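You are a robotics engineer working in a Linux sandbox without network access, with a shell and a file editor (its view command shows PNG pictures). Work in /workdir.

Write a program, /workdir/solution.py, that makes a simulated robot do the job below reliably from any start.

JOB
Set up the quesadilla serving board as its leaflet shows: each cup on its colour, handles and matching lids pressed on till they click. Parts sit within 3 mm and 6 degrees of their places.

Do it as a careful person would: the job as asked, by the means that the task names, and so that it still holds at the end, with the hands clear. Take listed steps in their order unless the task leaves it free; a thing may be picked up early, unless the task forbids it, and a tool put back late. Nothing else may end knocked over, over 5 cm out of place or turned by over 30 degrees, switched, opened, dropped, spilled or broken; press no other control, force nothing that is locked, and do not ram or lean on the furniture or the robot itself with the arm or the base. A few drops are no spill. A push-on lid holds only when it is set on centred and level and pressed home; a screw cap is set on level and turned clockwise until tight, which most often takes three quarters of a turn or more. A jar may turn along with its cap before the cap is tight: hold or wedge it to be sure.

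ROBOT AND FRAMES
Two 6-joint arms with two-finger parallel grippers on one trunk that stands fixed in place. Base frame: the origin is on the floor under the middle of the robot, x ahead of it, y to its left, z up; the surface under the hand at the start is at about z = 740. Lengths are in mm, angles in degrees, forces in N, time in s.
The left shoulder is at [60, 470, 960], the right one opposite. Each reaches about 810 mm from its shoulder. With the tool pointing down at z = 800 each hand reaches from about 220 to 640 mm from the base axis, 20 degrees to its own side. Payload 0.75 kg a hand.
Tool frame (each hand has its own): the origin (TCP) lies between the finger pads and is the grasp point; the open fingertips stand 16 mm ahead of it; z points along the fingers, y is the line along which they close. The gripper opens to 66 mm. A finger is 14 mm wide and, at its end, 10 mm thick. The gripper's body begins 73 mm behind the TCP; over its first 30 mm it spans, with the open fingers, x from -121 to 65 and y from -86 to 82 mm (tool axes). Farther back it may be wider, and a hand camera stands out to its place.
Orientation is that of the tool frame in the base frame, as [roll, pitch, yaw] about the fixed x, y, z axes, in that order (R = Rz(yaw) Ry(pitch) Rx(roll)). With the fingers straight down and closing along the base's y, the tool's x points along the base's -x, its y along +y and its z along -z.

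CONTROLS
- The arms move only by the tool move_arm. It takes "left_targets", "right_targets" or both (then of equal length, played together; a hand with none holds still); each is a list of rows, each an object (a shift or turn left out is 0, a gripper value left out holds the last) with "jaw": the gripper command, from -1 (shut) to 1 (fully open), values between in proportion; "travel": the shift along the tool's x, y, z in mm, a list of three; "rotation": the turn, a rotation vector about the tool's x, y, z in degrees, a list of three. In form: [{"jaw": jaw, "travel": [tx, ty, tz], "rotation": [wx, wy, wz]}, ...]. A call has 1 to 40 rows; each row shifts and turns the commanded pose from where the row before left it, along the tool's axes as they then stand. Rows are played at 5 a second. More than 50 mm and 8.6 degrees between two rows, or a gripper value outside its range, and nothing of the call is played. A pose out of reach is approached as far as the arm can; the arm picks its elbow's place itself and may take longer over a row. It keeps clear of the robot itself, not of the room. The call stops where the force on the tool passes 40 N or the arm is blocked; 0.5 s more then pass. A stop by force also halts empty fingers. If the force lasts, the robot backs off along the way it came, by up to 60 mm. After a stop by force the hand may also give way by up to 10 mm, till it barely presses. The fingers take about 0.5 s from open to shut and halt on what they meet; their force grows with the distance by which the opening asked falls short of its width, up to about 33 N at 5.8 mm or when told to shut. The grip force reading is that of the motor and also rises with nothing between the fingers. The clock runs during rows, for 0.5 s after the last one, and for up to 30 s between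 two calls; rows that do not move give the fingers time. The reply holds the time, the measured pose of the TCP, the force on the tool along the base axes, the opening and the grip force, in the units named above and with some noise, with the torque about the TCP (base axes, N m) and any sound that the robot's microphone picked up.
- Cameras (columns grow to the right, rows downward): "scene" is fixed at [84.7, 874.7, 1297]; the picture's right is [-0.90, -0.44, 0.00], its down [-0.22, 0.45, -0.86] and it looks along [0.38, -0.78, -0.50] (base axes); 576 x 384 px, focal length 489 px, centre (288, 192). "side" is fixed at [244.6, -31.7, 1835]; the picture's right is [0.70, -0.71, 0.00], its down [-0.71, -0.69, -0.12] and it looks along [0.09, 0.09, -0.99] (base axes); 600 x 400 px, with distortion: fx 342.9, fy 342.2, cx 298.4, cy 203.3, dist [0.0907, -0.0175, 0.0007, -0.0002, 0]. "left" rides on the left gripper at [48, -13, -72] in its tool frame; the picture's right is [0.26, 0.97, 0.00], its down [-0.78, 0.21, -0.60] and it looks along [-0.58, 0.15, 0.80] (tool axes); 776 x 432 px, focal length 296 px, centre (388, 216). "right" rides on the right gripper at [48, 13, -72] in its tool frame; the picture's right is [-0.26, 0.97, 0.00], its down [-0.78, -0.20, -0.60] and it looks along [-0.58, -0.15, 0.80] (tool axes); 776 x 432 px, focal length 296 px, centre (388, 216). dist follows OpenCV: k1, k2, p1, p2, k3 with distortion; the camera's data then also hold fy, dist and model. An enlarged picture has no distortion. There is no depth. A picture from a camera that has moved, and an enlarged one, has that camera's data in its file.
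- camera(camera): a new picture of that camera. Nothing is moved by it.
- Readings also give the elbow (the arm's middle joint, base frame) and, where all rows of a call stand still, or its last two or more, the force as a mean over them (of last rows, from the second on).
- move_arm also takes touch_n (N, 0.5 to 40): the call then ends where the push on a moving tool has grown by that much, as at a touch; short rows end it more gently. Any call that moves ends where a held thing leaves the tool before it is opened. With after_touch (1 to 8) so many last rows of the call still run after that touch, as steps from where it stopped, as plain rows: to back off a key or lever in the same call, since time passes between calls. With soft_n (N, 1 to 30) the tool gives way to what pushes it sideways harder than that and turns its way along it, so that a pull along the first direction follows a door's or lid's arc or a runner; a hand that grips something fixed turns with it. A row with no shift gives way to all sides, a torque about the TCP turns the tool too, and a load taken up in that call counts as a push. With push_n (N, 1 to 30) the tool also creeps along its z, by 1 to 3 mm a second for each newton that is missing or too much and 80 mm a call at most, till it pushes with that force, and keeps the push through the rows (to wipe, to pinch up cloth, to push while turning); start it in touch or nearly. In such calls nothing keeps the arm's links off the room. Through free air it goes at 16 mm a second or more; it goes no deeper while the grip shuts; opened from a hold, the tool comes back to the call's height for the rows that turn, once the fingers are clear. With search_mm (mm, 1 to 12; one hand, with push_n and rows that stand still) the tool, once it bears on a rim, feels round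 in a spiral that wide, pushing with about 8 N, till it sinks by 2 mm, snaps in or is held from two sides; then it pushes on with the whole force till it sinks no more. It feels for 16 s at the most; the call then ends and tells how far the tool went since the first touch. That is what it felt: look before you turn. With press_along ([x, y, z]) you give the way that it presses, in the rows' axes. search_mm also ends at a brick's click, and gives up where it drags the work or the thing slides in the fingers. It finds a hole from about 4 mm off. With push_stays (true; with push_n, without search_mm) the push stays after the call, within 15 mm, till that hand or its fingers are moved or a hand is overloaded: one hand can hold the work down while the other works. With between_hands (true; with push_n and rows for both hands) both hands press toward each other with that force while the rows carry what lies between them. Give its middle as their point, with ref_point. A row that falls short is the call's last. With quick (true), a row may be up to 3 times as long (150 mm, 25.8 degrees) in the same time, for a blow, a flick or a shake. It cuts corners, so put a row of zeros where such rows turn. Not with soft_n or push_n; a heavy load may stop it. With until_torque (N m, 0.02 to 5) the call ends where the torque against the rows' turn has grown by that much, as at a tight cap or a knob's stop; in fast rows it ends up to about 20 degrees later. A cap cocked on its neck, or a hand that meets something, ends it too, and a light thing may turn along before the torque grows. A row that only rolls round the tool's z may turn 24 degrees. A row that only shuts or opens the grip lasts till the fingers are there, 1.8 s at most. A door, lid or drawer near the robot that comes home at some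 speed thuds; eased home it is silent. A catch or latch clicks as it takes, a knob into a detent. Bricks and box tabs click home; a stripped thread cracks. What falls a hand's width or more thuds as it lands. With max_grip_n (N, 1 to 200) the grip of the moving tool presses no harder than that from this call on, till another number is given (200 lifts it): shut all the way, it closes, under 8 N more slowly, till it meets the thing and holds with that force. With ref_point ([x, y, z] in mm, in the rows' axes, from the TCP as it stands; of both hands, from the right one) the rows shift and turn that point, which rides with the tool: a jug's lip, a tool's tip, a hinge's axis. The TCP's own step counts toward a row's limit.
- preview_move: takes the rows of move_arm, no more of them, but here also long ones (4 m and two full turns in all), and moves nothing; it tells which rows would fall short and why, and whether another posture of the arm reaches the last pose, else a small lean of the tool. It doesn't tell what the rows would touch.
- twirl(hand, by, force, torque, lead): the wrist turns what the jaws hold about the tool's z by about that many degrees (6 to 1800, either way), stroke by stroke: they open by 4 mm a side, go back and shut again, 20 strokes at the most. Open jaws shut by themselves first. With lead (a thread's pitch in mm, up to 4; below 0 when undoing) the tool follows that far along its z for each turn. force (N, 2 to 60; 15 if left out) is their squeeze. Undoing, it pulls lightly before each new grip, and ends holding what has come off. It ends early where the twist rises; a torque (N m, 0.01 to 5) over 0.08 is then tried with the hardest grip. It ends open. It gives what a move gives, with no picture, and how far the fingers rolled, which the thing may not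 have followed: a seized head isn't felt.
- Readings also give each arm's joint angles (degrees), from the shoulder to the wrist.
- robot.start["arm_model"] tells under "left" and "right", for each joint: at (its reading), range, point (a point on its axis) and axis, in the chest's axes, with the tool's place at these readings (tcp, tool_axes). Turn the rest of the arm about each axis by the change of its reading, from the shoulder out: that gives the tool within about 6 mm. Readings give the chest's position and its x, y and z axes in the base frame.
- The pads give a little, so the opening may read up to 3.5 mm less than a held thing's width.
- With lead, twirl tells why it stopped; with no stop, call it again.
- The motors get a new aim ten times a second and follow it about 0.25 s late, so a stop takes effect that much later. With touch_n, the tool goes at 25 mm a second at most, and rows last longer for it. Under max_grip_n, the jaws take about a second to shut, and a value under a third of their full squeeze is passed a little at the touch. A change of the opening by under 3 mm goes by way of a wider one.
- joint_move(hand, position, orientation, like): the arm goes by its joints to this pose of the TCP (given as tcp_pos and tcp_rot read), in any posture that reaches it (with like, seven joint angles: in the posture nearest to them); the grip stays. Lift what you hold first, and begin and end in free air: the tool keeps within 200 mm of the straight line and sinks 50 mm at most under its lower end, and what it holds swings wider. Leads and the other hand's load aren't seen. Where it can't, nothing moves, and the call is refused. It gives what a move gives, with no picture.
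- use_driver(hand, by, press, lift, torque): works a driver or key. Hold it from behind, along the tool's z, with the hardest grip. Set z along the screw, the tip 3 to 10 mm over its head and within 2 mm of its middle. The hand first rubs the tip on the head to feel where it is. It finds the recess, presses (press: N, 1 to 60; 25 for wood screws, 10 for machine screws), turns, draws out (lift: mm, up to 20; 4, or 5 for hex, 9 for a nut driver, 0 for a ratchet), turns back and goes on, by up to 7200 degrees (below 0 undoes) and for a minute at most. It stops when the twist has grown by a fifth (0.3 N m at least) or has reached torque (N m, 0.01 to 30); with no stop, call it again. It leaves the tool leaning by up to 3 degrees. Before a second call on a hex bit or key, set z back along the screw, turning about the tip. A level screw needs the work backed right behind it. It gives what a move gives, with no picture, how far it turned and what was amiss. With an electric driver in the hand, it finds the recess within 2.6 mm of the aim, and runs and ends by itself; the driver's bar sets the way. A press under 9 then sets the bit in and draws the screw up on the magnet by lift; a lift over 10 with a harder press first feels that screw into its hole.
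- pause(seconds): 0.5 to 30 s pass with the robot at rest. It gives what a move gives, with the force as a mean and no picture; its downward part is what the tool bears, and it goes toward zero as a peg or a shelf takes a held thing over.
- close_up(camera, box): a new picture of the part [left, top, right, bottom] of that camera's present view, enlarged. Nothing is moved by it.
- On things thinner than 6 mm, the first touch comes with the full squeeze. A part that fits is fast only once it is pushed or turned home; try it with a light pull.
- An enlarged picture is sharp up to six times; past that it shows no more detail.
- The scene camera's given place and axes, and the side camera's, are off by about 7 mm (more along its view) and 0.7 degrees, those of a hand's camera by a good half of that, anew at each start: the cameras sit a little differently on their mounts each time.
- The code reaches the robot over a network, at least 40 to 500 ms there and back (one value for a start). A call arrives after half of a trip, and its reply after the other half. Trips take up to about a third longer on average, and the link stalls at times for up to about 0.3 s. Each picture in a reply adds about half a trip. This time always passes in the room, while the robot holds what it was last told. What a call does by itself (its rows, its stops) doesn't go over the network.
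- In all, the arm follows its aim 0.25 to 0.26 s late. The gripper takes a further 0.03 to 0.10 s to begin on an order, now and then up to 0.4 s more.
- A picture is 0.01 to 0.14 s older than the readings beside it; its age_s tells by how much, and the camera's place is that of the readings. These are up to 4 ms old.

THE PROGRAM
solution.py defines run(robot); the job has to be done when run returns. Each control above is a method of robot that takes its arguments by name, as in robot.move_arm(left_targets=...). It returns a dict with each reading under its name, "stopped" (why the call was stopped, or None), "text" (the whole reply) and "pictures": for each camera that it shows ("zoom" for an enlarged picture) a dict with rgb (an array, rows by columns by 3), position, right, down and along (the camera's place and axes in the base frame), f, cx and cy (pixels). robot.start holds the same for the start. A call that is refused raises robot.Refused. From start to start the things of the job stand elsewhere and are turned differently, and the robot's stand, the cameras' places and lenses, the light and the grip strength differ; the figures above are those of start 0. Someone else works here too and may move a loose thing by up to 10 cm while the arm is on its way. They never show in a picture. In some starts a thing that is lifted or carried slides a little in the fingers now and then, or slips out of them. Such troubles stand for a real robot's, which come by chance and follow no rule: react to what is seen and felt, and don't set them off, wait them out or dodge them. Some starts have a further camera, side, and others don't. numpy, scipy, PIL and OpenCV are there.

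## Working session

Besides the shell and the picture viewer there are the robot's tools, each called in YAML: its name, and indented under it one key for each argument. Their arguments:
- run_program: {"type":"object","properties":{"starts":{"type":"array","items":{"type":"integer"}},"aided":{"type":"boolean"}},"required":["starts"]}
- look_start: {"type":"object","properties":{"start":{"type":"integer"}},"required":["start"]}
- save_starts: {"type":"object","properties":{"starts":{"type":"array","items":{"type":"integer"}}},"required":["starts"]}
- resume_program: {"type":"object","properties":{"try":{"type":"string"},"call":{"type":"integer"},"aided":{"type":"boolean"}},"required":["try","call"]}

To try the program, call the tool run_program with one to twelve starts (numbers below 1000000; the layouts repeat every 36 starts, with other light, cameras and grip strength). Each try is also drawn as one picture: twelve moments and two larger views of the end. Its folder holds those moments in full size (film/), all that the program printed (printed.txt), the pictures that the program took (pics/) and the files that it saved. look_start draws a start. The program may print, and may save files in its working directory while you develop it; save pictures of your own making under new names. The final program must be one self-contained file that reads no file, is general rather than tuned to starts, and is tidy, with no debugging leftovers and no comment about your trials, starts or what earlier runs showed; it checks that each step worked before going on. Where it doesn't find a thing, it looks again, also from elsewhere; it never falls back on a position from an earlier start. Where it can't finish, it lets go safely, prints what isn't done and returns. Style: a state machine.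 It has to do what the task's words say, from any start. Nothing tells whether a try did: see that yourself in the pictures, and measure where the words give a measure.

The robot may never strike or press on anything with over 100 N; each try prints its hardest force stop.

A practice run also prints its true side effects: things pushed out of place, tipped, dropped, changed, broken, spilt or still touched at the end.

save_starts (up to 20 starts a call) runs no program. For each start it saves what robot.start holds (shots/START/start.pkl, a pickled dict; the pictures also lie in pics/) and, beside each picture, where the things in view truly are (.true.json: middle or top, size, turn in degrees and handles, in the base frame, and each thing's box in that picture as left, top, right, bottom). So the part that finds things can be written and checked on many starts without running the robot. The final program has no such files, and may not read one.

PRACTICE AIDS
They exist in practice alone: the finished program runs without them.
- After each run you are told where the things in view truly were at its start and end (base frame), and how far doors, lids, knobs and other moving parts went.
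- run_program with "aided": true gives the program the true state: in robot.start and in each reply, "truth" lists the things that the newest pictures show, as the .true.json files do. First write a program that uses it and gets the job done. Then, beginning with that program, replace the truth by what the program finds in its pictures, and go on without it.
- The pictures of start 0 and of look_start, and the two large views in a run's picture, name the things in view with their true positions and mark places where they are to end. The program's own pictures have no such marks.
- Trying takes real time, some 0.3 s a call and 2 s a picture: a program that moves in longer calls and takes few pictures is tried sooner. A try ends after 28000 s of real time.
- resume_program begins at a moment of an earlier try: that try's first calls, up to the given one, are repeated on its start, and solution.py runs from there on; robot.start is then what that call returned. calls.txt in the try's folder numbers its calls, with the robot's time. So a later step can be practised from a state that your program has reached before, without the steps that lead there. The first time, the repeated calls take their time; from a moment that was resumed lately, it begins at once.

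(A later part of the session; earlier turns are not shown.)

run_program:
  starts: [92,93,94,95,98,99,100,101]

```text
start 92: the program ran to its end; ended at 1294 s after 776 calls; force stops 0; side effects: none; picture: runs/040_start92/film.png
truly, at the start (base frame, mm): serving board middle [400.0, -73.0, 757.0], turned -94.0 degrees; divider middle [397.0, 245.0, 769.0], turned -90.0 degrees; divider middle [397.0, 215.0, 769.0], turned -90.0 degrees; divider middle [397.0, 185.0, 769.0], turned -90.0 degrees; divider middle [397.0, 155.0, 769.0], turned -90.0 degrees; divider middle [397.0, 125.0, 769.0], turned -90.0 degrees; dip spoon middle [317.0, 235.0, 786.0], turned -90.0 degrees; dip spoon middle [317.0, 185.0, 786.0], turned -90.0 degrees; dip spoon middle [317.0, 135.0, 786.0], turned -90.0 degrees; toasted quesadilla middle [573.0, 239.0, 770.0], turned -94.0 degrees; toasted quesadilla middle [353.0, 284.0, 766.0], turned -82.0 degrees; toasted quesadilla middle [567.0, 172.0, 770.0], turned -94.0 degrees; toasted quesadilla middle [585.0, 33.0, 766.0], turned -42.0 degrees; salsa cup middle [465.0, -314.0, 757.0], turned -110.0 degrees; sour cream cup middle [328.0, -441.0, 757.0], turned 162.0 degrees; guacamole cup middle [367.0, -286.0, 757.0], turned -91.0 degrees
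truly, at the end (base frame, mm): serving board middle [400.0, -74.0, 757.0], turned -94.0 degrees; divider middle [399.0, -78.0, 775.0], turned 86.0 degrees; divider middle [402.0, -49.0, 775.0], turned 86.0 degrees; divider middle [404.0, -20.0, 775.0], turned 86.0 degrees; divider middle [407.0, 9.0, 775.0], turned -95.0 degrees; divider middle [409.0, 38.0, 775.0], turned -94.0 degrees; dip spoon middle [330.0, -174.0, 790.0], turned -94.0 degrees; dip spoon middle [392.0, -178.0, 790.0], turned -96.0 degrees; dip spoon middle [456.0, -182.0, 790.0], turned -95.0 degrees; toasted quesadilla middle [402.0, -34.0, 790.0], turned -95.0 degrees; toasted quesadilla middle [406.0, -4.0, 790.0], turned 86.0 degrees; toasted quesadilla middle [400.0, -64.0, 790.0], turned 85.0 degrees; toasted quesadilla middle [405.0, 25.0, 790.0], turned -94.0 degrees; salsa cup middle [334.0, -122.0, 772.0], turned -70.0 degrees; sour cream cup middle [397.0, -127.0, 772.0], turned 113.0 degrees; guacamole cup middle [460.0, -132.0, 772.0], turned -66.0 degrees

start 93: the program ran to its end; ended at 1144 s after 688 calls; force stops 0; side effects: none; picture: runs/040_start93/film.png
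truly, at the start (base frame, mm): serving board middle [397.0, 72.0, 757.0], turned -90.0 degrees; divider middle [382.0, 408.0, 769.0], turned -89.0 degrees; divider middle [382.0, 378.0, 769.0], turned -89.0 degrees; divider middle [383.0, 348.0, 769.0], turned -89.0 degrees; divider middle [383.0, 318.0, 769.0], turned -89.0 degrees; divider middle [384.0, 288.0, 769.0], turned -89.0 degrees; dip spoon middle [302.0, 396.0, 786.0], turned -89.0 degrees; dip spoon middle [303.0, 346.0, 786.0], turned -89.0 degrees; dip spoon middle [304.0, 296.0, 786.0], turned -89.0 degrees; toasted quesadilla middle [552.0, 380.0, 770.0], turned -96.0 degrees; toasted quesadilla middle [548.0, 346.0, 770.0], turned -96.0 degrees; toasted quesadilla middle [545.0, 312.0, 770.0], turned -96.0 degrees; toasted quesadilla middle [588.0, 175.0, 766.0], turned -61.0 degrees; salsa cup middle [587.0, 0.0, 757.0], turned -35.0 degrees; sour cream cup middle [615.0, -315.0, 757.0], turned -152.0 degrees; guacamole cup middle [402.0, -182.0, 757.0], turned 132.0 degrees
truly, at the end (base frame, mm): serving board middle [397.0, 72.0, 757.0], turned -90.0 degrees; divider middle [396.0, 183.0, 775.0], turned -90.0 degrees; divider middle [396.0, 154.0, 775.0], turned -90.0 degrees; divider middle [397.0, 126.0, 775.0], turned -90.0 degrees; divider middle [397.0, 67.0, 775.0], turned -90.0 degrees; divider middle [397.0, 96.0, 775.0], turned -90.0 degrees; dip spoon middle [461.0, -33.0, 790.0], turned -90.0 degrees; dip spoon middle [335.0, -33.0, 790.0], turned -89.0 degrees; dip spoon middle [397.0, -33.0, 790.0], turned -90.0 degrees; toasted quesadilla middle [396.0, 82.0, 790.0], turned -89.0 degrees; toasted quesadilla middle [397.0, 140.0, 790.0], turned -90.0 degrees; toasted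 quesadilla middle [397.0, 110.0, 790.0], turned -90.0 degrees; toasted quesadilla middle [396.0, 168.0, 790.0], turned -90.0 degrees; salsa cup middle [333.0, 17.0, 772.0], turned -6.0 degrees; sour cream cup middle [398.0, 19.0, 772.0], turned -121.0 degrees; guacamole cup middle [460.0, 19.0, 772.0], turned 57.0 degrees

start 94: the program ran to its end; ended at 1417 s after 739 calls; force stops 0; side effects: none; picture: runs/040_start94/film.png
truly, at the start (base frame, mm): serving board middle [377.0, 8.0, 757.0], turned -91.0 degrees; divider middle [401.0, 351.0, 769.0], turned -93.0 degrees; divider middle [399.0, 321.0, 769.0], turned -93.0 degrees; divider middle [397.0, 291.0, 769.0], turned -93.0 degrees; divider middle [396.0, 261.0, 769.0], turned -93.0 degrees; divider middle [394.0, 231.0, 769.0], turned -93.0 degrees; dip spoon middle [321.0, 346.0, 786.0], turned -93.0 degrees; dip spoon middle [318.0, 296.0, 786.0], turned -93.0 degrees; dip spoon middle [315.0, 246.0, 786.0], turned -93.0 degrees; toasted quesadilla middle [551.0, 306.0, 770.0], turned -94.0 degrees; toasted quesadilla middle [707.0, 285.0, 766.0], turned 60.0 degrees; toasted quesadilla middle [546.0, 238.0, 770.0], turned -94.0 degrees; toasted quesadilla middle [544.0, 204.0, 770.0], turned -94.0 degrees; salsa cup middle [573.0, -97.0, 757.0], turned 121.0 degrees; sour cream cup middle [424.0, -231.0, 757.0], turned -136.0 degrees; guacamole cup middle [291.0, -375.0, 757.0], turned -47.0 degrees
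truly, at the end (base frame, mm): serving board middle [377.0, 8.0, 757.0], turned -91.0 degrees; divider middle [378.0, 33.0, 775.0], turned -91.0 degrees; divider middle [379.0, 62.0, 775.0], turned -91.0 degrees; divider middle [379.0, 91.0, 775.0], turned -91.0 degrees; divider middle [380.0, 120.0, 775.0], turned -91.0 degrees; divider middle [378.0, 4.0, 775.0], turned -91.0 degrees; dip spoon middle [437.0, -98.0, 790.0], turned -92.0 degrees; dip spoon middle [375.0, -97.0, 790.0], turned -92.0 degrees; dip spoon middle [312.0, -95.0, 790.0], turned -91.0 degrees; toasted quesadilla middle [377.0, 18.0, 790.0], turned 89.0 degrees; toasted quesadilla middle [379.0, 106.0, 790.0], turned 89.0 degrees; toasted quesadilla middle [378.0, 47.0, 790.0], turned -91.0 degrees; toasted quesadilla middle [378.0, 75.0, 790.0], turned -91.0 degrees; salsa cup middle [313.0, -44.0, 772.0], turned 90.0 degrees; sour cream cup middle [376.0, -45.0, 772.0], turned -77.0 degrees; guacamole cup middle [439.0, -46.0, 772.0], turned -94.0 degrees

start 95: the program ran to its end; ended at 1759 s after 802 calls; force stops 0; side effects: none; picture: runs/040_start95/film.png
truly, at the start (base frame, mm): serving board middle [375.0, 84.0, 757.0], turned -88.0 degrees; divider middle [420.0, 418.0, 769.0], turned -111.0 degrees; divider middle [409.0, 390.0, 769.0], turned -111.0 degrees; divider middle [398.0, 362.0, 769.0], turned -111.0 degrees; divider middle [387.0, 334.0, 769.0], turned -111.0 degrees; divider middle [376.0, 306.0, 769.0], turned -111.0 degrees; dip spoon middle [342.0, 437.0, 786.0], turned -111.0 degrees; dip spoon middle [324.0, 391.0, 786.0], turned -111.0 degrees; dip spoon middle [305.0, 344.0, 786.0], turned -111.0 degrees; toasted quesadilla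 middle [624.0, 376.0, 766.0], turned -170.0 degrees; toasted quesadilla middle [540.0, 399.0, 770.0], turned -89.0 degrees; toasted quesadilla middle [540.0, 365.0, 770.0], turned -89.0 degrees; toasted quesadilla middle [654.0, 226.0, 766.0], turned -165.0 degrees; salsa cup middle [640.0, -16.0, 757.0], turned -120.0 degrees; sour cream cup middle [538.0, -138.0, 757.0], turned -3.0 degrees; guacamole cup middle [501.0, -280.0, 757.0], turned 25.0 degrees
truly, at the end (base frame, mm): serving board middle [375.0, 84.0, 757.0], turned -88.0 degrees; divider middle [372.0, 195.0, 775.0], turned -88.0 degrees; divider middle [373.0, 167.0, 775.0], turned -89.0 degrees; divider middle [375.0, 108.0, 775.0], turned -88.0 degrees; divider middle [376.0, 79.0, 775.0], turned -88.0 degrees; divider middle [374.0, 138.0, 775.0], turned -88.0 degrees; dip spoon middle [315.0, -22.0, 790.0], turned -90.0 degrees; dip spoon middle [442.0, -19.0, 790.0], turned -87.0 degrees; dip spoon middle [379.0, -21.0, 790.0], turned -88.0 degrees; toasted quesadilla middle [372.0, 152.0, 790.0], turned -88.0 degrees; toasted quesadilla middle [374.0, 94.0, 790.0], turned -88.0 degrees; toasted quesadilla middle [373.0, 122.0, 790.0], turned -88.0 degrees; toasted quesadilla middle [533.0, 92.0, 766.0], turned -89.0 degrees; salsa cup middle [314.0, 29.0, 772.0], turned 177.0 degrees; sour cream cup middle [376.0, 31.0, 772.0], turned 13.0 degrees; guacamole cup middle [440.0, 32.0, 772.0], turned 100.0 degrees
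INSERT: the red lid did not click
APPROACH: the green lid is not where it was
ALIGN: the quesadilla seems to have moved in the fingers
SHOW: the left arm did not get there: stopped in row 33 (left hand): the held thing left the tool; the commanded pose is now the measured one
CHOOSE: no way found to bring a quesadilla to its place
CHOOSE: no way found to bring a quesadilla to its place
CHOOSE: no way found to bring a quesadilla to its place
CHOOSE: no way found to bring a quesadilla to its place
CHOOSE: no way found to bring a quesadilla to its place
Not done: a quesadilla is not in its place.

start 98: the program ran to its end; ended at 1632 s after 859 calls; force stops 0; side effects: none; picture: runs/040_start98/film.png
truly, at the start (base frame, mm): serving board middle [406.0, -79.0, 757.0], turned -92.0 degrees; divider middle [397.0, 266.0, 769.0], turned -89.0 degrees; divider middle [398.0, 236.0, 769.0], turned -89.0 degrees; divider middle [399.0, 206.0, 769.0], turned -89.0 degrees; divider middle [400.0, 176.0, 769.0], turned -89.0 degrees; divider middle [401.0, 146.0, 769.0], turned -89.0 degrees; dip spoon middle [318.0, 254.0, 786.0], turned -89.0 degrees; dip spoon middle [319.0, 204.0, 786.0], turned -89.0 degrees; dip spoon middle [320.0, 154.0, 786.0], turned -89.0 degrees; toasted quesadilla middle [634.0, 213.0, 766.0], turned -12.0 degrees; toasted quesadilla middle [533.0, 193.0, 770.0], turned -93.0 degrees; toasted quesadilla middle [531.0, 159.0, 770.0], turned -93.0 degrees; toasted quesadilla middle [271.0, 76.0, 766.0], turned -178.0 degrees; salsa cup middle [287.0, -314.0, 757.0], turned 20.0 degrees; sour cream cup middle [496.0, -362.0, 757.0], turned -151.0 degrees; guacamole cup middle [348.0, -411.0, 757.0], turned -138.0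 degrees
truly, at the end (base frame, mm): serving board middle [406.0, -78.0, 757.0], turned -92.0 degrees; divider middle [407.0, -82.0, 775.0], turned 88.0 degrees; divider middle [408.0, -54.0, 775.0], turned 88.0 degrees; divider middle [408.0, -25.0, 775.0], turned 88.0 degrees; divider middle [410.0, 4.0, 775.0], turned 89.0 degrees; divider middle [410.0, 33.0, 775.0], turned -92.0 degrees; dip spoon middle [404.0, -183.0, 790.0], turned -93.0 degrees; dip spoon middle [341.0, -182.0, 790.0], turned -91.0 degrees; dip spoon middle [467.0, -185.0, 790.0], turned -92.0 degrees; toasted quesadilla middle [408.0, 19.0, 790.0], turned 88.0 degrees; toasted quesadilla middle [406.0, -9.0, 790.0], turned -91.0 degrees; toasted quesadilla middle [407.0, -38.0, 790.0], turned -91.0 degrees; toasted quesadilla middle [406.0, -69.0, 790.0], turned 88.0 degrees; salsa cup middle [343.0, -130.0, 772.0], turned 32.0 degrees; sour cream cup middle [406.0, -132.0, 772.0], turned -149.0 degrees; guacamole cup middle [469.0, -133.0, 772.0], turned -111.0 degrees
APPROACH: the green cup is not where it was
ALIGN: the white lid seems to have moved in the fingers
ALIGN: the spoon seems to have moved in the fingers
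INSERT: the quesadilla seems to have moved in the fingers

start 99: the program ran to its end; ended at 1678 s after 837 calls; force stops 0; side effects: none; picture: runs/040_start99/film.png
truly, at the start (base frame, mm): serving board middle [402.0, 13.0, 757.0], turned -96.0 degrees; divider middle [399.0, 338.0, 769.0], turned -94.0 degrees; divider middle [397.0, 308.0, 769.0], turned -94.0 degrees; divider middle [395.0, 278.0, 769.0], turned -94.0 degrees; divider middle [393.0, 248.0, 769.0], turned -94.0 degrees; divider middle [391.0, 218.0, 769.0], turned -94.0 degrees; dip spoon middle [319.0, 334.0, 786.0], turned -94.0 degrees; dip spoon middle [315.0, 284.0, 786.0], turned -94.0 degrees; dip spoon middle [312.0, 234.0, 786.0], turned -94.0 degrees; toasted quesadilla middle [551.0, 343.0, 770.0], turned -97.0 degrees; toasted quesadilla middle [547.0, 309.0, 770.0], turned -97.0 degrees; toasted quesadilla middle [543.0, 276.0, 770.0], turned -97.0 degrees; toasted quesadilla middle [600.0, 36.0, 766.0], turned -152.0 degrees; salsa cup middle [399.0, -237.0, 757.0], turned 7.0 degrees; sour cream cup middle [434.0, -354.0, 757.0], turned -63.0 degrees; guacamole cup middle [280.0, -235.0, 757.0], turned 63.0 degrees
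truly, at the end (base frame, mm): serving board middle [401.0, 11.0, 757.0], turned -96.0 degrees; divider middle [404.0, 35.0, 775.0], turned -96.0 degrees; divider middle [407.0, 64.0, 775.0], turned -96.0 degrees; divider middle [410.0, 93.0, 775.0], turned -96.0 degrees; divider middle [413.0, 122.0, 775.0], turned -96.0 degrees; divider middle [401.0, 7.0, 775.0], turned -96.0 degrees; dip spoon middle [452.0, -100.0, 790.0], turned -98.0 degrees; dip spoon middle [390.0, -94.0, 790.0], turned -96.0 degrees; dip spoon middle [326.0, -87.0, 790.0], turned -97.0 degrees; toasted quesadilla middle [406.0, 50.0, 790.0], turned -96.0 degrees; toasted quesadilla middle [408.0, 79.0, 790.0], turned -96.0 degrees; toasted quesadilla middle [402.0, 21.0, 790.0], turned -96.0 degrees; toasted quesadilla middle [413.0, 108.0, 790.0], turned -96.0 degrees; salsa cup middle [333.0, -35.0, 772.0], turned 29.0 degrees; sour cream cup middle [396.0, -41.0, 772.0], turned -112.0 degrees; guacamole cup middle [458.0, -48.0, 772.0], turned 146.0 degrees
GRASP: the hand does not get to the handle
APPROACH: the green lid is not where it was
INSERT: the quesadilla seems to have moved in the fingers
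INSERT: the quesadilla seems to have moved in the fingers

start 100: the program ran to its end; ended at 1313 s after 736 calls; force stops 0; side effects: none; picture: runs/040_start100/film.png
truly, at the start (base frame, mm): serving board middle [401.0, 72.0, 757.0], turned -93.0 degrees; divider middle [382.0, 395.0, 769.0], turned -87.0 degrees; divider middle [384.0, 365.0, 769.0], turned -87.0 degrees; divider middle [385.0, 335.0, 769.0], turned -87.0 degrees; divider middle [387.0, 305.0, 769.0], turned -87.0 degrees; divider middle [389.0, 275.0, 769.0], turned -87.0 degrees; dip spoon middle [303.0, 380.0, 786.0], turned -87.0 degrees; dip spoon middle [306.0, 330.0, 786.0], turned -87.0 degrees; dip spoon middle [309.0, 280.0, 786.0], turned -87.0 degrees; toasted quesadilla middle [633.0, 197.0, 766.0], turned -44.0 degrees; toasted quesadilla middle [546.0, 360.0, 770.0], turned -92.0 degrees; toasted quesadilla middle [643.0, 334.0, 766.0], turned 11.0 degrees; toasted quesadilla middle [544.0, 292.0, 770.0], turned -92.0 degrees; salsa cup middle [395.0, -208.0, 757.0], turned 179.0 degrees; sour cream cup middle [477.0, -142.0, 757.0], turned 95.0 degrees; guacamole cup middle [476.0, -230.0, 757.0], turned -27.0 degrees
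truly, at the end (base frame, mm): serving board middle [401.0, 72.0, 757.0], turned -93.0 degrees; divider middle [408.0, 184.0, 775.0], turned -93.0 degrees; divider middle [406.0, 155.0, 775.0], turned -93.0 degrees; divider middle [405.0, 126.0, 775.0], turned -93.0 degrees; divider middle [401.0, 68.0, 775.0], turned -93.0 degrees; divider middle [402.0, 97.0, 775.0], turned -93.0 degrees; dip spoon middle [459.0, -36.0, 790.0], turned -93.0 degrees; dip spoon middle [333.0, -29.0, 790.0], turned -93.0 degrees; dip spoon middle [396.0, -33.0, 790.0], turned -94.0 degrees; toasted quesadilla middle [407.0, 168.0, 790.0], turned -94.0 degrees; toasted quesadilla middle [400.0, 82.0, 790.0], turned -93.0 degrees; toasted quesadilla middle [405.0, 141.0, 790.0], turned -94.0 degrees; toasted quesadilla middle [404.0, 112.0, 790.0], turned -93.0 degrees; salsa cup middle [336.0, 23.0, 772.0], turned -100.0 degrees; sour cream cup middle [398.0, 19.0, 772.0], turned 53.0 degrees; guacamole cup middle [461.0, 16.0, 772.0], turned -91.0 degrees
GRASP: the right arm did not get there: stopped in row 6 (right hand): the held thing left the tool; the commanded pose is now the measured one
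ALIGN: the right arm did not get there: stopped in row 13 (right hand): the held thing left the tool; the commanded pose is now the measured one

start 101: the program ran to its end; ended at 1633 s after 870 calls; force stops 0; side effects: none; picture: runs/040_start101/film.png
truly, at the start (base frame, mm): serving board middle [379.0, -86.0, 757.0], turned -92.0 degrees; divider middle [402.0, 247.0, 769.0], turned -80.0 degrees; divider middle [407.0, 218.0, 769.0], turned -80.0 degrees; divider middle [413.0, 188.0, 769.0], turned -80.0 degrees; divider middle [418.0, 158.0, 769.0], turned -80.0 degrees; divider middle [423.0, 129.0, 769.0], turned -80.0 degrees; dip spoon middle [325.0, 223.0, 786.0], turned -80.0 degrees; dip spoon middle [334.0, 174.0, 786.0], turned -80.0 degrees; dip spoon middle [343.0, 125.0, 786.0], turned -80.0 degrees; toasted quesadilla middle [592.0, 218.0, 770.0], turned -86.0 degrees; toasted quesadilla middle [594.0, 184.0, 770.0], turned -86.0 degrees; toasted quesadilla middle [596.0, 150.0, 770.0], turned -86.0 degrees; toasted quesadilla middle [544.0, -55.0, 766.0], turned -25.0 degrees; salsa cup middle [489.0, -368.0, 757.0], turned 109.0 degrees; sour cream cup middle [541.0, -482.0, 757.0], turned 149.0 degrees; guacamole cup middle [373.0, -385.0, 757.0], turned 30.0 degrees
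truly, at the end (base frame, mm): serving board middle [379.0, -85.0, 757.0], turned -92.0 degrees; divider middle [379.0, -89.0, 775.0], turned -92.0 degrees; divider middle [380.0, -61.0, 775.0], turned 88.0 degrees; divider middle [381.0, -31.0, 775.0], turned 88.0 degrees; divider middle [383.0, -3.0, 775.0], turned -92.0 degrees; divider middle [384.0, 27.0, 775.0], turned -92.0 degrees; dip spoon middle [375.0, -191.0, 790.0], turned -93.0 degrees; dip spoon middle [312.0, -188.0, 790.0], turned -92.0 degrees; dip spoon middle [437.0, -193.0, 790.0], turned -93.0 degrees; toasted quesadilla middle [380.0, -45.0, 790.0], turned -92.0 degrees; toasted quesadilla middle [380.0, -16.0, 790.0], turned -93.0 degrees; toasted quesadilla middle [380.0, 12.0, 790.0], turned -93.0 degrees; toasted quesadilla middle [379.0, -76.0, 790.0], turned -92.0 degrees; salsa cup middle [314.0, -136.0, 772.0], turned 152.0 degrees; sour cream cup middle [377.0, -139.0, 772.0], turned -169.0 degrees; guacamole cup middle [440.0, -141.0, 772.0], turned 44.0 degrees
```

View /workdir/runs/040_start95/film.png

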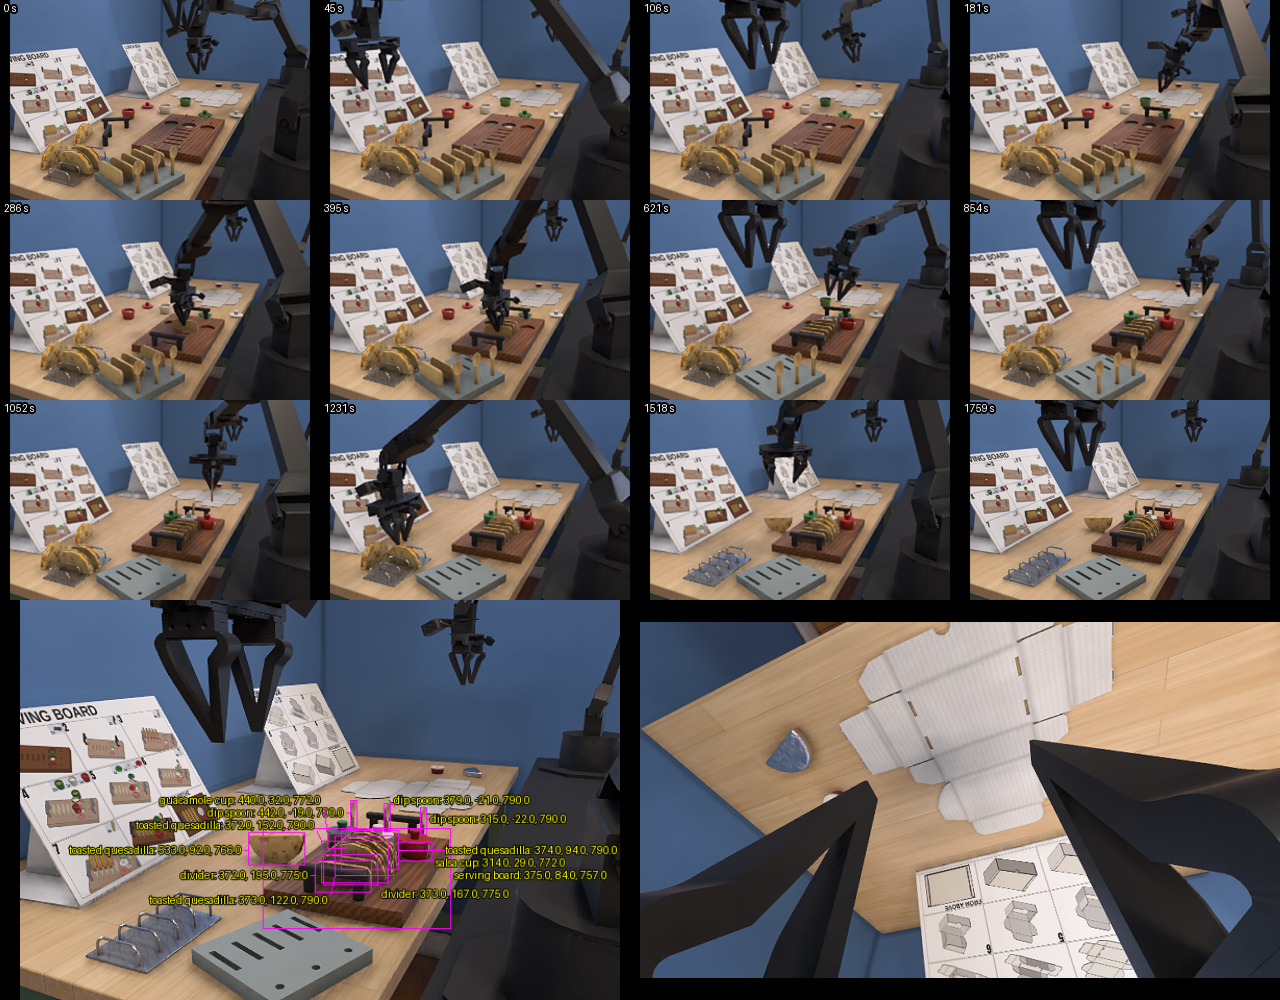

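```bash
cd /workdir/runs/040_start95; ls; ls pics | tail -40; tail -70 calls.txt | cut -c1-200
```

```text
calls.txt
film
film.png
pics
printed.txt
solution.py
813_left.json
813_left.png
815_left.json
815_left.png
817_left.json
817_left.png
819_left.json
819_left.png
825_left.json
825_left.png
827_left.json
827_left.png
829_left.json
829_left.png
831_left.json
831_left.png
836_left.json
836_left.png
838_left.json
838_left.png
840_left.json
840_left.png
842_left.json
842_left.png
848_left.json
848_left.png
850_left.json
850_left.png
852_left.json
852_left.png
854_left.json
854_left.png
856_left.json
856_left.png
858_left.json
858_left.png
860_left.json
860_left.png
862_left.json
862_left.png
733 1462.8 s move_arm
734 1463.1 s camera
735 1466.3 s move_arm
736 1466.6 s camera
737 1470.7 s move_arm
738 1471.1 s camera
739 1502.1 s move_arm
740 1503.3 s move_arm
741 1504.3 s joint_move
742 1510.3 s move_arm
743 1510.6 s camera
744 1514.6 s move_arm
745 1514.9 s camera
746 1517.8 s move_arm
747 1518.2 s camera
748 1522.5 s move_arm
749 1522.8 s camera
750 1554.2 s move_arm
751 1555.4 s move_arm
752 1556.4 s joint_move
753 1562.7 s move_arm
754 1563.0 s camera
755 1567.0 s move_arm
756 1567.3 s camera
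757 1570.3 s move_arm
758 1570.7 s camera
759 1574.8 s move_arm
760 1575.2 s camera
761 1606.5 s move_arm
762 1607.7 s move_arm
763 1608.7 s joint_move
764 1614.9 s move_arm
765 1615.2 s camera
766 1619.2 s move_arm
767 1619.5 s camera
768 1622.5 s move_arm
769 1622.8 s camera
770 1627.0 s move_arm
771 1627.3 s camera
772 1658.7 s move_arm
773 1659.9 s move_arm
774 1660.9 s joint_move
775 1667.1 s move_arm
776 1667.4 s camera
777 1671.4 s move_arm
778 1671.7 s camera
779 1674.7 s move_arm
780 1675.0 s camera
781 1679.2 s move_arm
782 1679.5 s camera
783 1710.9 s move_arm
784 1712.1 s move_arm
785 1713.1 s joint_move
786 1719.3 s move_arm
787 1719.6 s camera
788 1723.6 s move_arm
789 1723.9 s camera
790 1726.9 s move_arm
791 1727.2 s camera
792 1731.4 s move_arm
793 1731.8 s camera
794 1741.4 s move_arm
795 1741.7 s camera
796 1745.3 s move_arm
797 1745.6 s camera
798 1749.6 s move_arm
799 1750.0 s camera
800 1753.4 s move_arm
801 1753.8 s camera
802 1759.2 s move_arm
```

```bash
cd /workdir/dev; cat p5_plan.py; sed -n 286,395p p7_job.py
```

```text
# ---------------------------------------------------------------- planning grips

LEEWAYS = ((0.0, 0.0), (0.0, 2.0), (3.0, 3.5))


class Room:
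    """The things as obstacles for the hand. The fingers may nudge a part aside by the give,
    and the joints may use up the slack of the margin that is kept from their limits."""

    def __init__(self, things, give, slack):
        self.give, self.slack = give, slack
        self.cloud = np.vstack([apply(thing.T, thing.kind.shape.skin) for thing in things])
        self.slabs = [(thing.kind.shape.solids[0], inv(thing.T)) for thing in things if thing.kind in (BOARD, RACK)]

    def gap(self, solids, points, corners, give=0.0):
        gaps = [solid.depth(points).min(initial=99.0) + give for solid in solids] + [corners[:, 2].min() - TABLE_Z]
        return min(gaps + [slab_.depth(apply(back, corners)).min() for slab_, back in self.slabs])

    def admits(self, shape, T):
        points = apply(inv(T), self.cloud[np.linalg.norm(self.cloud - T[:3, 3], axis=1) < 100])
        return min(solid.depth(points).min(initial=99.0) for solid in shape.solids) > 5 - self.give

    def crowding(self, T, opening):
        """A cost for how near the fingers and the hand's body come to things."""
        points = apply(inv(T), self.cloud[np.linalg.norm(self.cloud - T[:3, 3], axis=1) < 190])
        mirrored = np.c_[points[:, 0], np.abs(points[:, 1]) - opening / 2, points[:, 2]]
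        finger = self.gap(FINGER, mirrored[np.abs(points[:, 0]) < 45], apply(T, fingers(round(opening)).corners), self.give)
        corners = apply(T, np.vstack([solid.corners for solid in HAND_BODY]))
        body = self.gap(HAND_BODY, points[points[:, 2] < -45], corners)
        if finger < 0.5 or body < 3:
            return np.inf
        at_leaflet = (corners[:, 0] - 0.3 * (corners[:, 2] - TABLE_Z)).max() - 700
        return (6 * ramp(finger, 6, 0) ** 2 + 6 * ramp(body, 16, 2) ** 2 + 8 * ramp(at_leaflet, 0, 50) ** 2
                + 3 * ramp(corners[:, 2].min(), 785, 755))


Grip = collections.namedtuple("Grip", "cost pose opening")
Carry = collections.namedtuple("Carry", "cost hand lean grip held")
NO_GRIP, NO_CARRY = Grip(np.inf, None, None), Carry(np.inf, None, None, None, None)
PADS = shift(*FINGERTIP - (0, 0, 7))
# How a part that lies on the table is gripped: at what point of its z, along which line (y, turned so), and its width there.
RESCUES = {"handle": (32, turn(0, 90), 12), "divider": (23, turn(0, 90), 46), "cup": (22, np.eye(4), 51),
           "lid": (7, np.eye(4), 54), "spoon": (18, turn(2, 90), 7), "quesadilla": (26, turn(0, 90), 50)}


def grip_on(kind, lean, aside, side, twist=0.0):
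    """A way to grip a part so far aside of its middle, with the tool's pose in the part's frame. The tool leans about
    the line along which the jaws close. If it is also twisted about the upright, the closing jaws turn the part that much."""
    height = kind.grip_z - 0.3 * abs(aside) * (kind is QUESADILLA)
    G = flat(aside, 0, height, side + twist) @ turn(1, -lean) @ pose(DOWN) @ inv(PADS)
    return Grip(2.0 * bool(twist) + (twist / 18) ** 2, G, kind.width + kind.spare + 0.6 * abs(twist))


def alike(kind, grip):
    """A grip, and those that the part's symmetry makes of it."""
    return [grip._replace(pose=turn(2, yaw) @ grip.pose) for yaw in kind.turns]


def clamped(held, G):
    """A part's pose in the hand for a grip G. From the planned grip it can only slide in the plane of the pads."""
    return inv(nudge(held, offset(held, G) * (1, 0, 1, 0, 1, 0)))


def letting_go(kind, held):
    return Grip(0.0, held, kind.width + kind.spare * {"cup": 1.0, "spoon": 1.0, "quesadilla": 0.45}.get(kind.name, 0.6))


def looking(hand, kind, T, near):
    """Where the tool halts to look at what it is to grip at pose T. From far it sees both ends of a quesadilla."""
    up, back, aside = (14, 18, 0) if near else (20, 50, 30 * (kind is QUESADILLA))
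    return drawn_in(hand, shift(z=up) @ T @ shift(x=aside, z=-back))


def strain(hand, T, slack=0.0):
    """A cost for how near to its limits the arm comes at a pose and while lifting from it."""
    if not (can_reach(hand, T, slack) and can_reach(hand, shift(z=45) @ T, slack)
            and within_limits(inverse(hand, drawn_in(hand, shift(z=105) @ T)), 3.0 + slack)):
        return np.inf
    q = inverse(hand, T)
    return (3 * ramp(norm(wrist(hand, T)), 540, REACH) ** 2 + 8 * ramp(q[1], -19, -7) ** 2
            + (q[3] / 110) ** 4 + ramp(q[4], 40, 12) + (q[5] / 150) ** 4)


def stance(room, hand, kind, T, grips, leaving):
    """The cheapest of the grips on a part that is at a pose. The jaws are to close nearly level, and the fingers to point down."""
    options = [Grip(cost + (P[2, 1] / 0.4) ** 2 + strain(hand, P, room.slack), G, opening)
               for cost, G, opening in grips for P in [T @ G] if P[2, 2] < -0.45 and abs(P[2, 1]) < 0.8]
    best = NO_GRIP
    for cost, G, opening in sorted(options, key=lambda option: option.cost):
        if cost >= best.cost:
            break
        cost += room.crowding(shift(z=-1.0 * leaving) @ T @ G, opening)
        if cost < best.cost and not leaving:
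            cost += 0.5 * sum(room.crowding(looking(hand, kind, T @ G, near), WIDE_OPEN) for near in (True, False))
        if cost < best.cost:
            best = Grip(cost, G, opening)
    return best


class Source:
    """A part that is to be taken. If it stands free on the table, the jaws may turn it as far as it has room."""

    def __init__(self, room, part):
        self.room, self.kind, self.T = room, part.kind, part.T
        self.turnable = not (part.carrier or part.fallen or part.kind.round or isinstance(part, Seat))
        self.grip, self.twists = functools.lru_cache(None)(self.grip), functools.lru_cache(None)(self.twists)

    def twists(self, pivot):
        def has_room(twist):
            return self.turnable and self.room.admits(self.kind.shape, self.T @ flat(pivot, 0, 0, twist) @ shift(-pivot))

        return [0] + [twist for step in (12, -12) for twist in itertools.takewhile(has_room, range(step, 5 * step, step))]

    def grip(self, hand, lean, aside, side):
        """The cheapest grip of a sort. A quesadilla that stands between others leaves room for a narrow opening only."""
        kind = self.kind
        grips = [grip_on(kind, lean, pivot, side + yaw, twist)
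                 for yaw in kind.turns for pivot in [-aside if yaw else aside] for twist in self.twists(pivot)]
        if kind is QUESADILLA:
            grips += alike(kind, letting_go(kind, grips[0].pose)._replace(cost=1.0))
        return stance(self.room, hand, kind, self.T, grips, False)


def plan_carry(source, seat, limit, asides=(0,)):
    """The cheapest way for one hand to take a part to a seat. Ways that were tried before cost more."""
    best, kind = NO_CARRY, seat.kind
    for aside, lean, side, hand in itertools.product(asides, kind.leans, kind.sides, HANDS):
        cost = (lean / 25) ** 2 + (4 + abs(aside) / 18) * bool(aside)
        cost += sum(1.5 for way in seat.attempts[1:] if way.hand == hand and abs(way.lean - lean) < 12)
        held = grip_on(kind, lean, aside, side).pose
        if cost < limit:
            cost += stance(source.room, hand, kind, seat.T, alike(kind, letting_go(kind, held)), True).cost
        if cost < limit:
            grip = source.grip(hand, lean, aside, side)
            if cost + grip.cost < limit:
                held = min((turn(2, yaw) @ held for yaw in kind.turns), key=lambda G: norm(offset(G, grip.pose)[3:]))
                best = Carry(cost + grip.cost, hand, lean, grip, held)
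                limit = best.cost
    return best


def plan_rescue(room, part):
    """The cheapest way to pick up a fallen part at all. It has no lean, since that grip can't set the part down."""
    height, across, width = RESCUES[part.kind.name]
    frames = [shift(z=height) @ across @ turn(1, lean) @ turn(2, flip) for lean in range(0, 360, 15) for flip in (0, 180)]
    frames = [turn(2, yaw) @ F for F in frames for yaw in part.kind.turns]
    grips = [Grip(3 - depth / 2 + 2 * (1 - (part.T @ F)[2, 2] ** 2), F @ shift(z=depth) @ shift(*-FINGERTIP),
                  min(width + 20, WIDE_OPEN)) for F in frames for depth in (6, 4, 1.5)]
    best = NO_CARRY
    for hand in HANDS:
        grip = stance(room, hand, part.kind, part.T, grips, False)
        if grip.cost < best.cost:
            best = Carry(grip.cost, hand, None, grip, grip.pose)
    return best


def plan_passing(giver, part):
    """Where a hand is to hold out a part, and a grip in which the other hand can take it and set it down."""
    kind, taker, place = part.kind, OTHER[giver.hand], shift(400, 0, 950)
    hand = Kind("hand", Shape(fingers(round(giver.opening)).solids + HAND_BODY))
    room = Room([Thing(hand, place @ inv(part.local))], -4.0, 0.0)
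    asides = (0,) if kind.round or kind is SPOON else (22, -22)
    opening = min(kind.width + 22, WIDE_OPEN)
    grips = [turn(2, yaw) @ grip_on(kind, lean, aside, side).pose
             for aside, lean, side, yaw in itertools.product(asides, kind.leans, kind.sides, kind.turns) if abs(lean) <= 40]

    def closeness(G):
        bodies = norm(apply(G, (0, 0, -110)) - apply(inv(part.local), (0, 0, -110)))
        return room.crowding(place @ G, opening) + room.crowding(place @ G @ shift(z=-35), WIDE_OPEN) - bodies / 15

    def awkwardness(T, G):
        tools = {giver.hand: T @ inv(part.local), taker: T @ G}
        return sum(strain(hand, P) + 3 * ramp(P[2, 2], -0.6, 0.3) ** 2 + 3 * ramp(P[1, 2] * SIDE[hand], -0.5, 0.2) ** 2
                   for hand, P in tools.items())

    poses = [place @ pose(R) for R in Rotation.from_quat(np.random.default_rng(0).normal(size=(1200, 4))).as_matrix()]
    options = [(closeness(G), G) for G in grips]
    options = [(cost + awkwardness(T, G), T, G) for cost, G in sorted(options, key=lambda option: option[0])[:4] for T in poses]
    cost, T, G = min(options, key=lambda option: option[0])
    return T, Grip(cost, G, opening)


def plan_move(sources, goal, stops, early=False):
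    """Which of the parts to take, how, and where to: to the goal, or first to a stop from which it can be passed on.
    One that is taken before its turn can only go to a stop."""
    best, cost, detour = (None, None, None), np.inf, 3 if goal.kind is SPOON else 5
    for part, source in () if early else sources.items():
        carry = plan_carry(source, goal, cost)
        if carry.hand:
            best, cost = (part, carry, goal), carry.cost
    for part, source in sources.items():
        for stop in stops if cost == np.inf or cost > detour + 4 and part.carrier is not goal.carrier else ():
            onward = plan_carry(Source(source.room, stop), goal, cost - detour)
            if onward.hand:
                carry = plan_carry(source, stop, cost - detour - onward.cost, part.kind.asides)
                if carry.hand:
                    best, cost = (part, carry, stop), carry.cost + onward.cost + detour
    return best
        """Whether a seat can be filled and has not been given up."""
        return seat.tries < TRIES and seat.searches <= SEARCHES and (seat.kind.name != "lid" or self.cup_under(seat))

    def stops(self, goal):
        """Free places where a part can be put down on its way to the goal."""
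        kind, board, rack = goal.kind, self.world.board, self.world.rack
        stops = [Seat(kind, local, rack, RACK.height - local[2, 3]) for other, local in RACK_SEATS if other is kind]
        if kind in (DIVIDER, SPOON, QUESADILLA) and goal in self.due():
            stops += [seat for seat in self.seats if seat.kind is kind and seat is not goal]
        if kind.colour:
            stops += [Seat(kind, flat(u, v, 0, yaw), board) for u, v in ((-85, -72), (-85, 72), (-40, -72), (-40, 72))
                      for yaw in ((0,) if kind is not HANDLE else (0, 30, -30))]
            stops += [Seat(kind, T, None) for T in self.world.clearings(kind)]
        return [stop for stop in stops if stop.located and self.world.is_free(Thing(kind), stop.T, stop.carrier)]

    def delivery(self, seat):
        """The grip with which the held part can be brought to a seat."""
        part = self.arm.load
        grips = alike(part.kind, letting_go(part.kind, inv(part.local)))
        for give, slack in LEEWAYS if seat.located else ():
            best = stance(Room(self.world.things(part), give, 2.5 + slack / 3.5), self.arm.hand, part.kind, seat.T, grips, True)
            if best is not NO_GRIP:
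                return best
        return NO_GRIP

    def go_on_with_load(self):
        """Goes on with the held part. If its place can't be reached, or is missed again and again with this grip,
        it is put down at a stop, or put back."""
        goal, found = self.goal, self.world.board.located
        if not found and goal.searches <= SEARCHES:
            return self.comb([goal])
        if self.carry.lean is None:
            return State.PASS_ON if goal.tries < TRIES else State.SET_ASIDE
        others = [seat for seat in self.stops(goal) + [self.origin] if seat.located and moved(seat.kind.shape, seat.T, self.seat.T) > 1]
        seats = [self.seat] + others if self.misses < MISSES else others + [self.seat]
        for seat in seats if found and goal.tries < TRIES else [self.origin]:
            grip = self.delivery(seat)
            if grip is not NO_GRIP and goal.tries < 2 * TRIES:
                if seat is not self.seat:
                    goal.tries, self.misses = goal.tries + 1, 0
                self.seat, self.aim = seat, grip.pose @ self.arm.load.local
                return State.SHOW if seat.kind is QUESADILLA and not self.shows else State.ALIGN
        return State.SET_ASIDE

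    # ---- taking a part

    def approach(self):
        """Goes over the part, and makes sure of its pose from far and from near."""
        part, arm, grip = self.part, self.use(self.carry.hand), self.carry.grip.pose
        planned, views = part.T, []
        arm.travel(looking(arm.hand, part.kind, part.T @ grip, False), WIDE_OPEN)
        for near in (False, True):
            if near:
                arm.move(looking(arm.hand, part.kind, part.T @ grip, True), 14, rest=2)
            views = (views if part.kind is QUESADILLA or part.fallen else []) + [arm.look()]
            self.refit(part.carrier or part, views, *((1.5, 1.2) if near else (5, 4)))
            if part.carrier is self.world.board:
                spread = [0.5, 0.5, 0, 2, 2, 2] if part.kind is SPOON else [2, 2, 0, 0, 0, 0 if part.kind.round else 2]
                part.put(self.world.fit(views, part, part.T, spread).T, part.carrier)
            if apart(part.T, planned) > 12:
                return State.CHOOSE
        return State.GRASP

    def grasp(self):
        arm, part, grip = self.arm, self.part, self.carry.grip
        kind, T = part.kind, part.T @ grip.pose
        self.seat.attempts += [self.carry] * (self.carry.lean is not None)
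        up = UP - T[2, 1] * T[:3, 1]
        arm.move(shift(*12 * up) @ T @ shift(z=-8), 4, jaws=grip.opening, rest=2, max_grip_n=200)
        if abs(arm.opening - grip.opening) > 2:
            arm.set_jaws(grip.opening)
        if grip.opening < kind.width + 8:
            arm.settle(shift(*10 * up) @ T @ shift(z=-7), 0.8)
        arm.move(shift(*5 * up) @ T, 4)
        if (arm.tool - T)[2, 3] < 9.5:
            arm.settle(T, 1.8)
        if (arm.tool - T)[2, 3] < -3:
            arm.move(T, 2, learn=False)
        if norm((arm.tool - T)[:3, 3]) > 5:
            raise Trouble(f"the hand does not get to the {kind.title}")
        if not arm.clasp(RESCUES[kind.name][2] if self.carry.lean is None else kind.width, kind.squeeze):
            self.lose(part)
            arm.set_jaws(grip.opening)
            raise Trouble(f"the fingers missed the {kind.title}")
        slid, fallen = offset(grip.pose, inv(part.T) @ arm.tool), part.fallen
        sunk = part.carrier.kind.height - part.local[2, 3] if part.carrier else 0.0
        self.origin, self.lay = Seat(kind, None if fallen else part.local, part.carrier, sunk * (sunk > 3)), part.T
        self.shows, self.misses, part.fallen, part.dropped = 0, 0, False, False
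        arm.load, part.carrier, part.local = part, arm, clamped(self.carry.held, nudge(self.carry.held, slid))
        if part in self.loosened and apart(part.T, self.goal.T) < 5:
            arm.move(shift(z=5) @ arm.tool, 2.5, learn=False)
            if arm.press(20) or not arm.sounds:
                self.seat, self.aim = self.goal, inv(self.goal.T) @ self.origin.T
                return State.RELEASE
        if kind is SPOON and self.seat is self.goal and norm(part.T[:3, 3] - self.goal.T[:3, 3]) < 4:
            return State.STRAIGHTEN
        arm.lift(45)
        if not arm.holds():
            raise Trouble(f"the {kind.title} has left the fingers")
        return State.SHOW if fallen and self.carry.lean is not None else State.CHOOSE

    def pass_on(self):
        """Hands a part that was picked up as it lay to the other hand, in a grip that can set it down."""
        giver, part = self.arm, self.arm.load
        place, grip = plan_passing(giver, part)
        if grip.cost == np.inf:
            raise Trouble(f"no way found to pass the {part.kind.title} to the other hand")
        giver.travel(place @ inv(part.local))
        fit = self.fit_load([giver.look()], 2.5)
        if fit.support > FOUND:
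```

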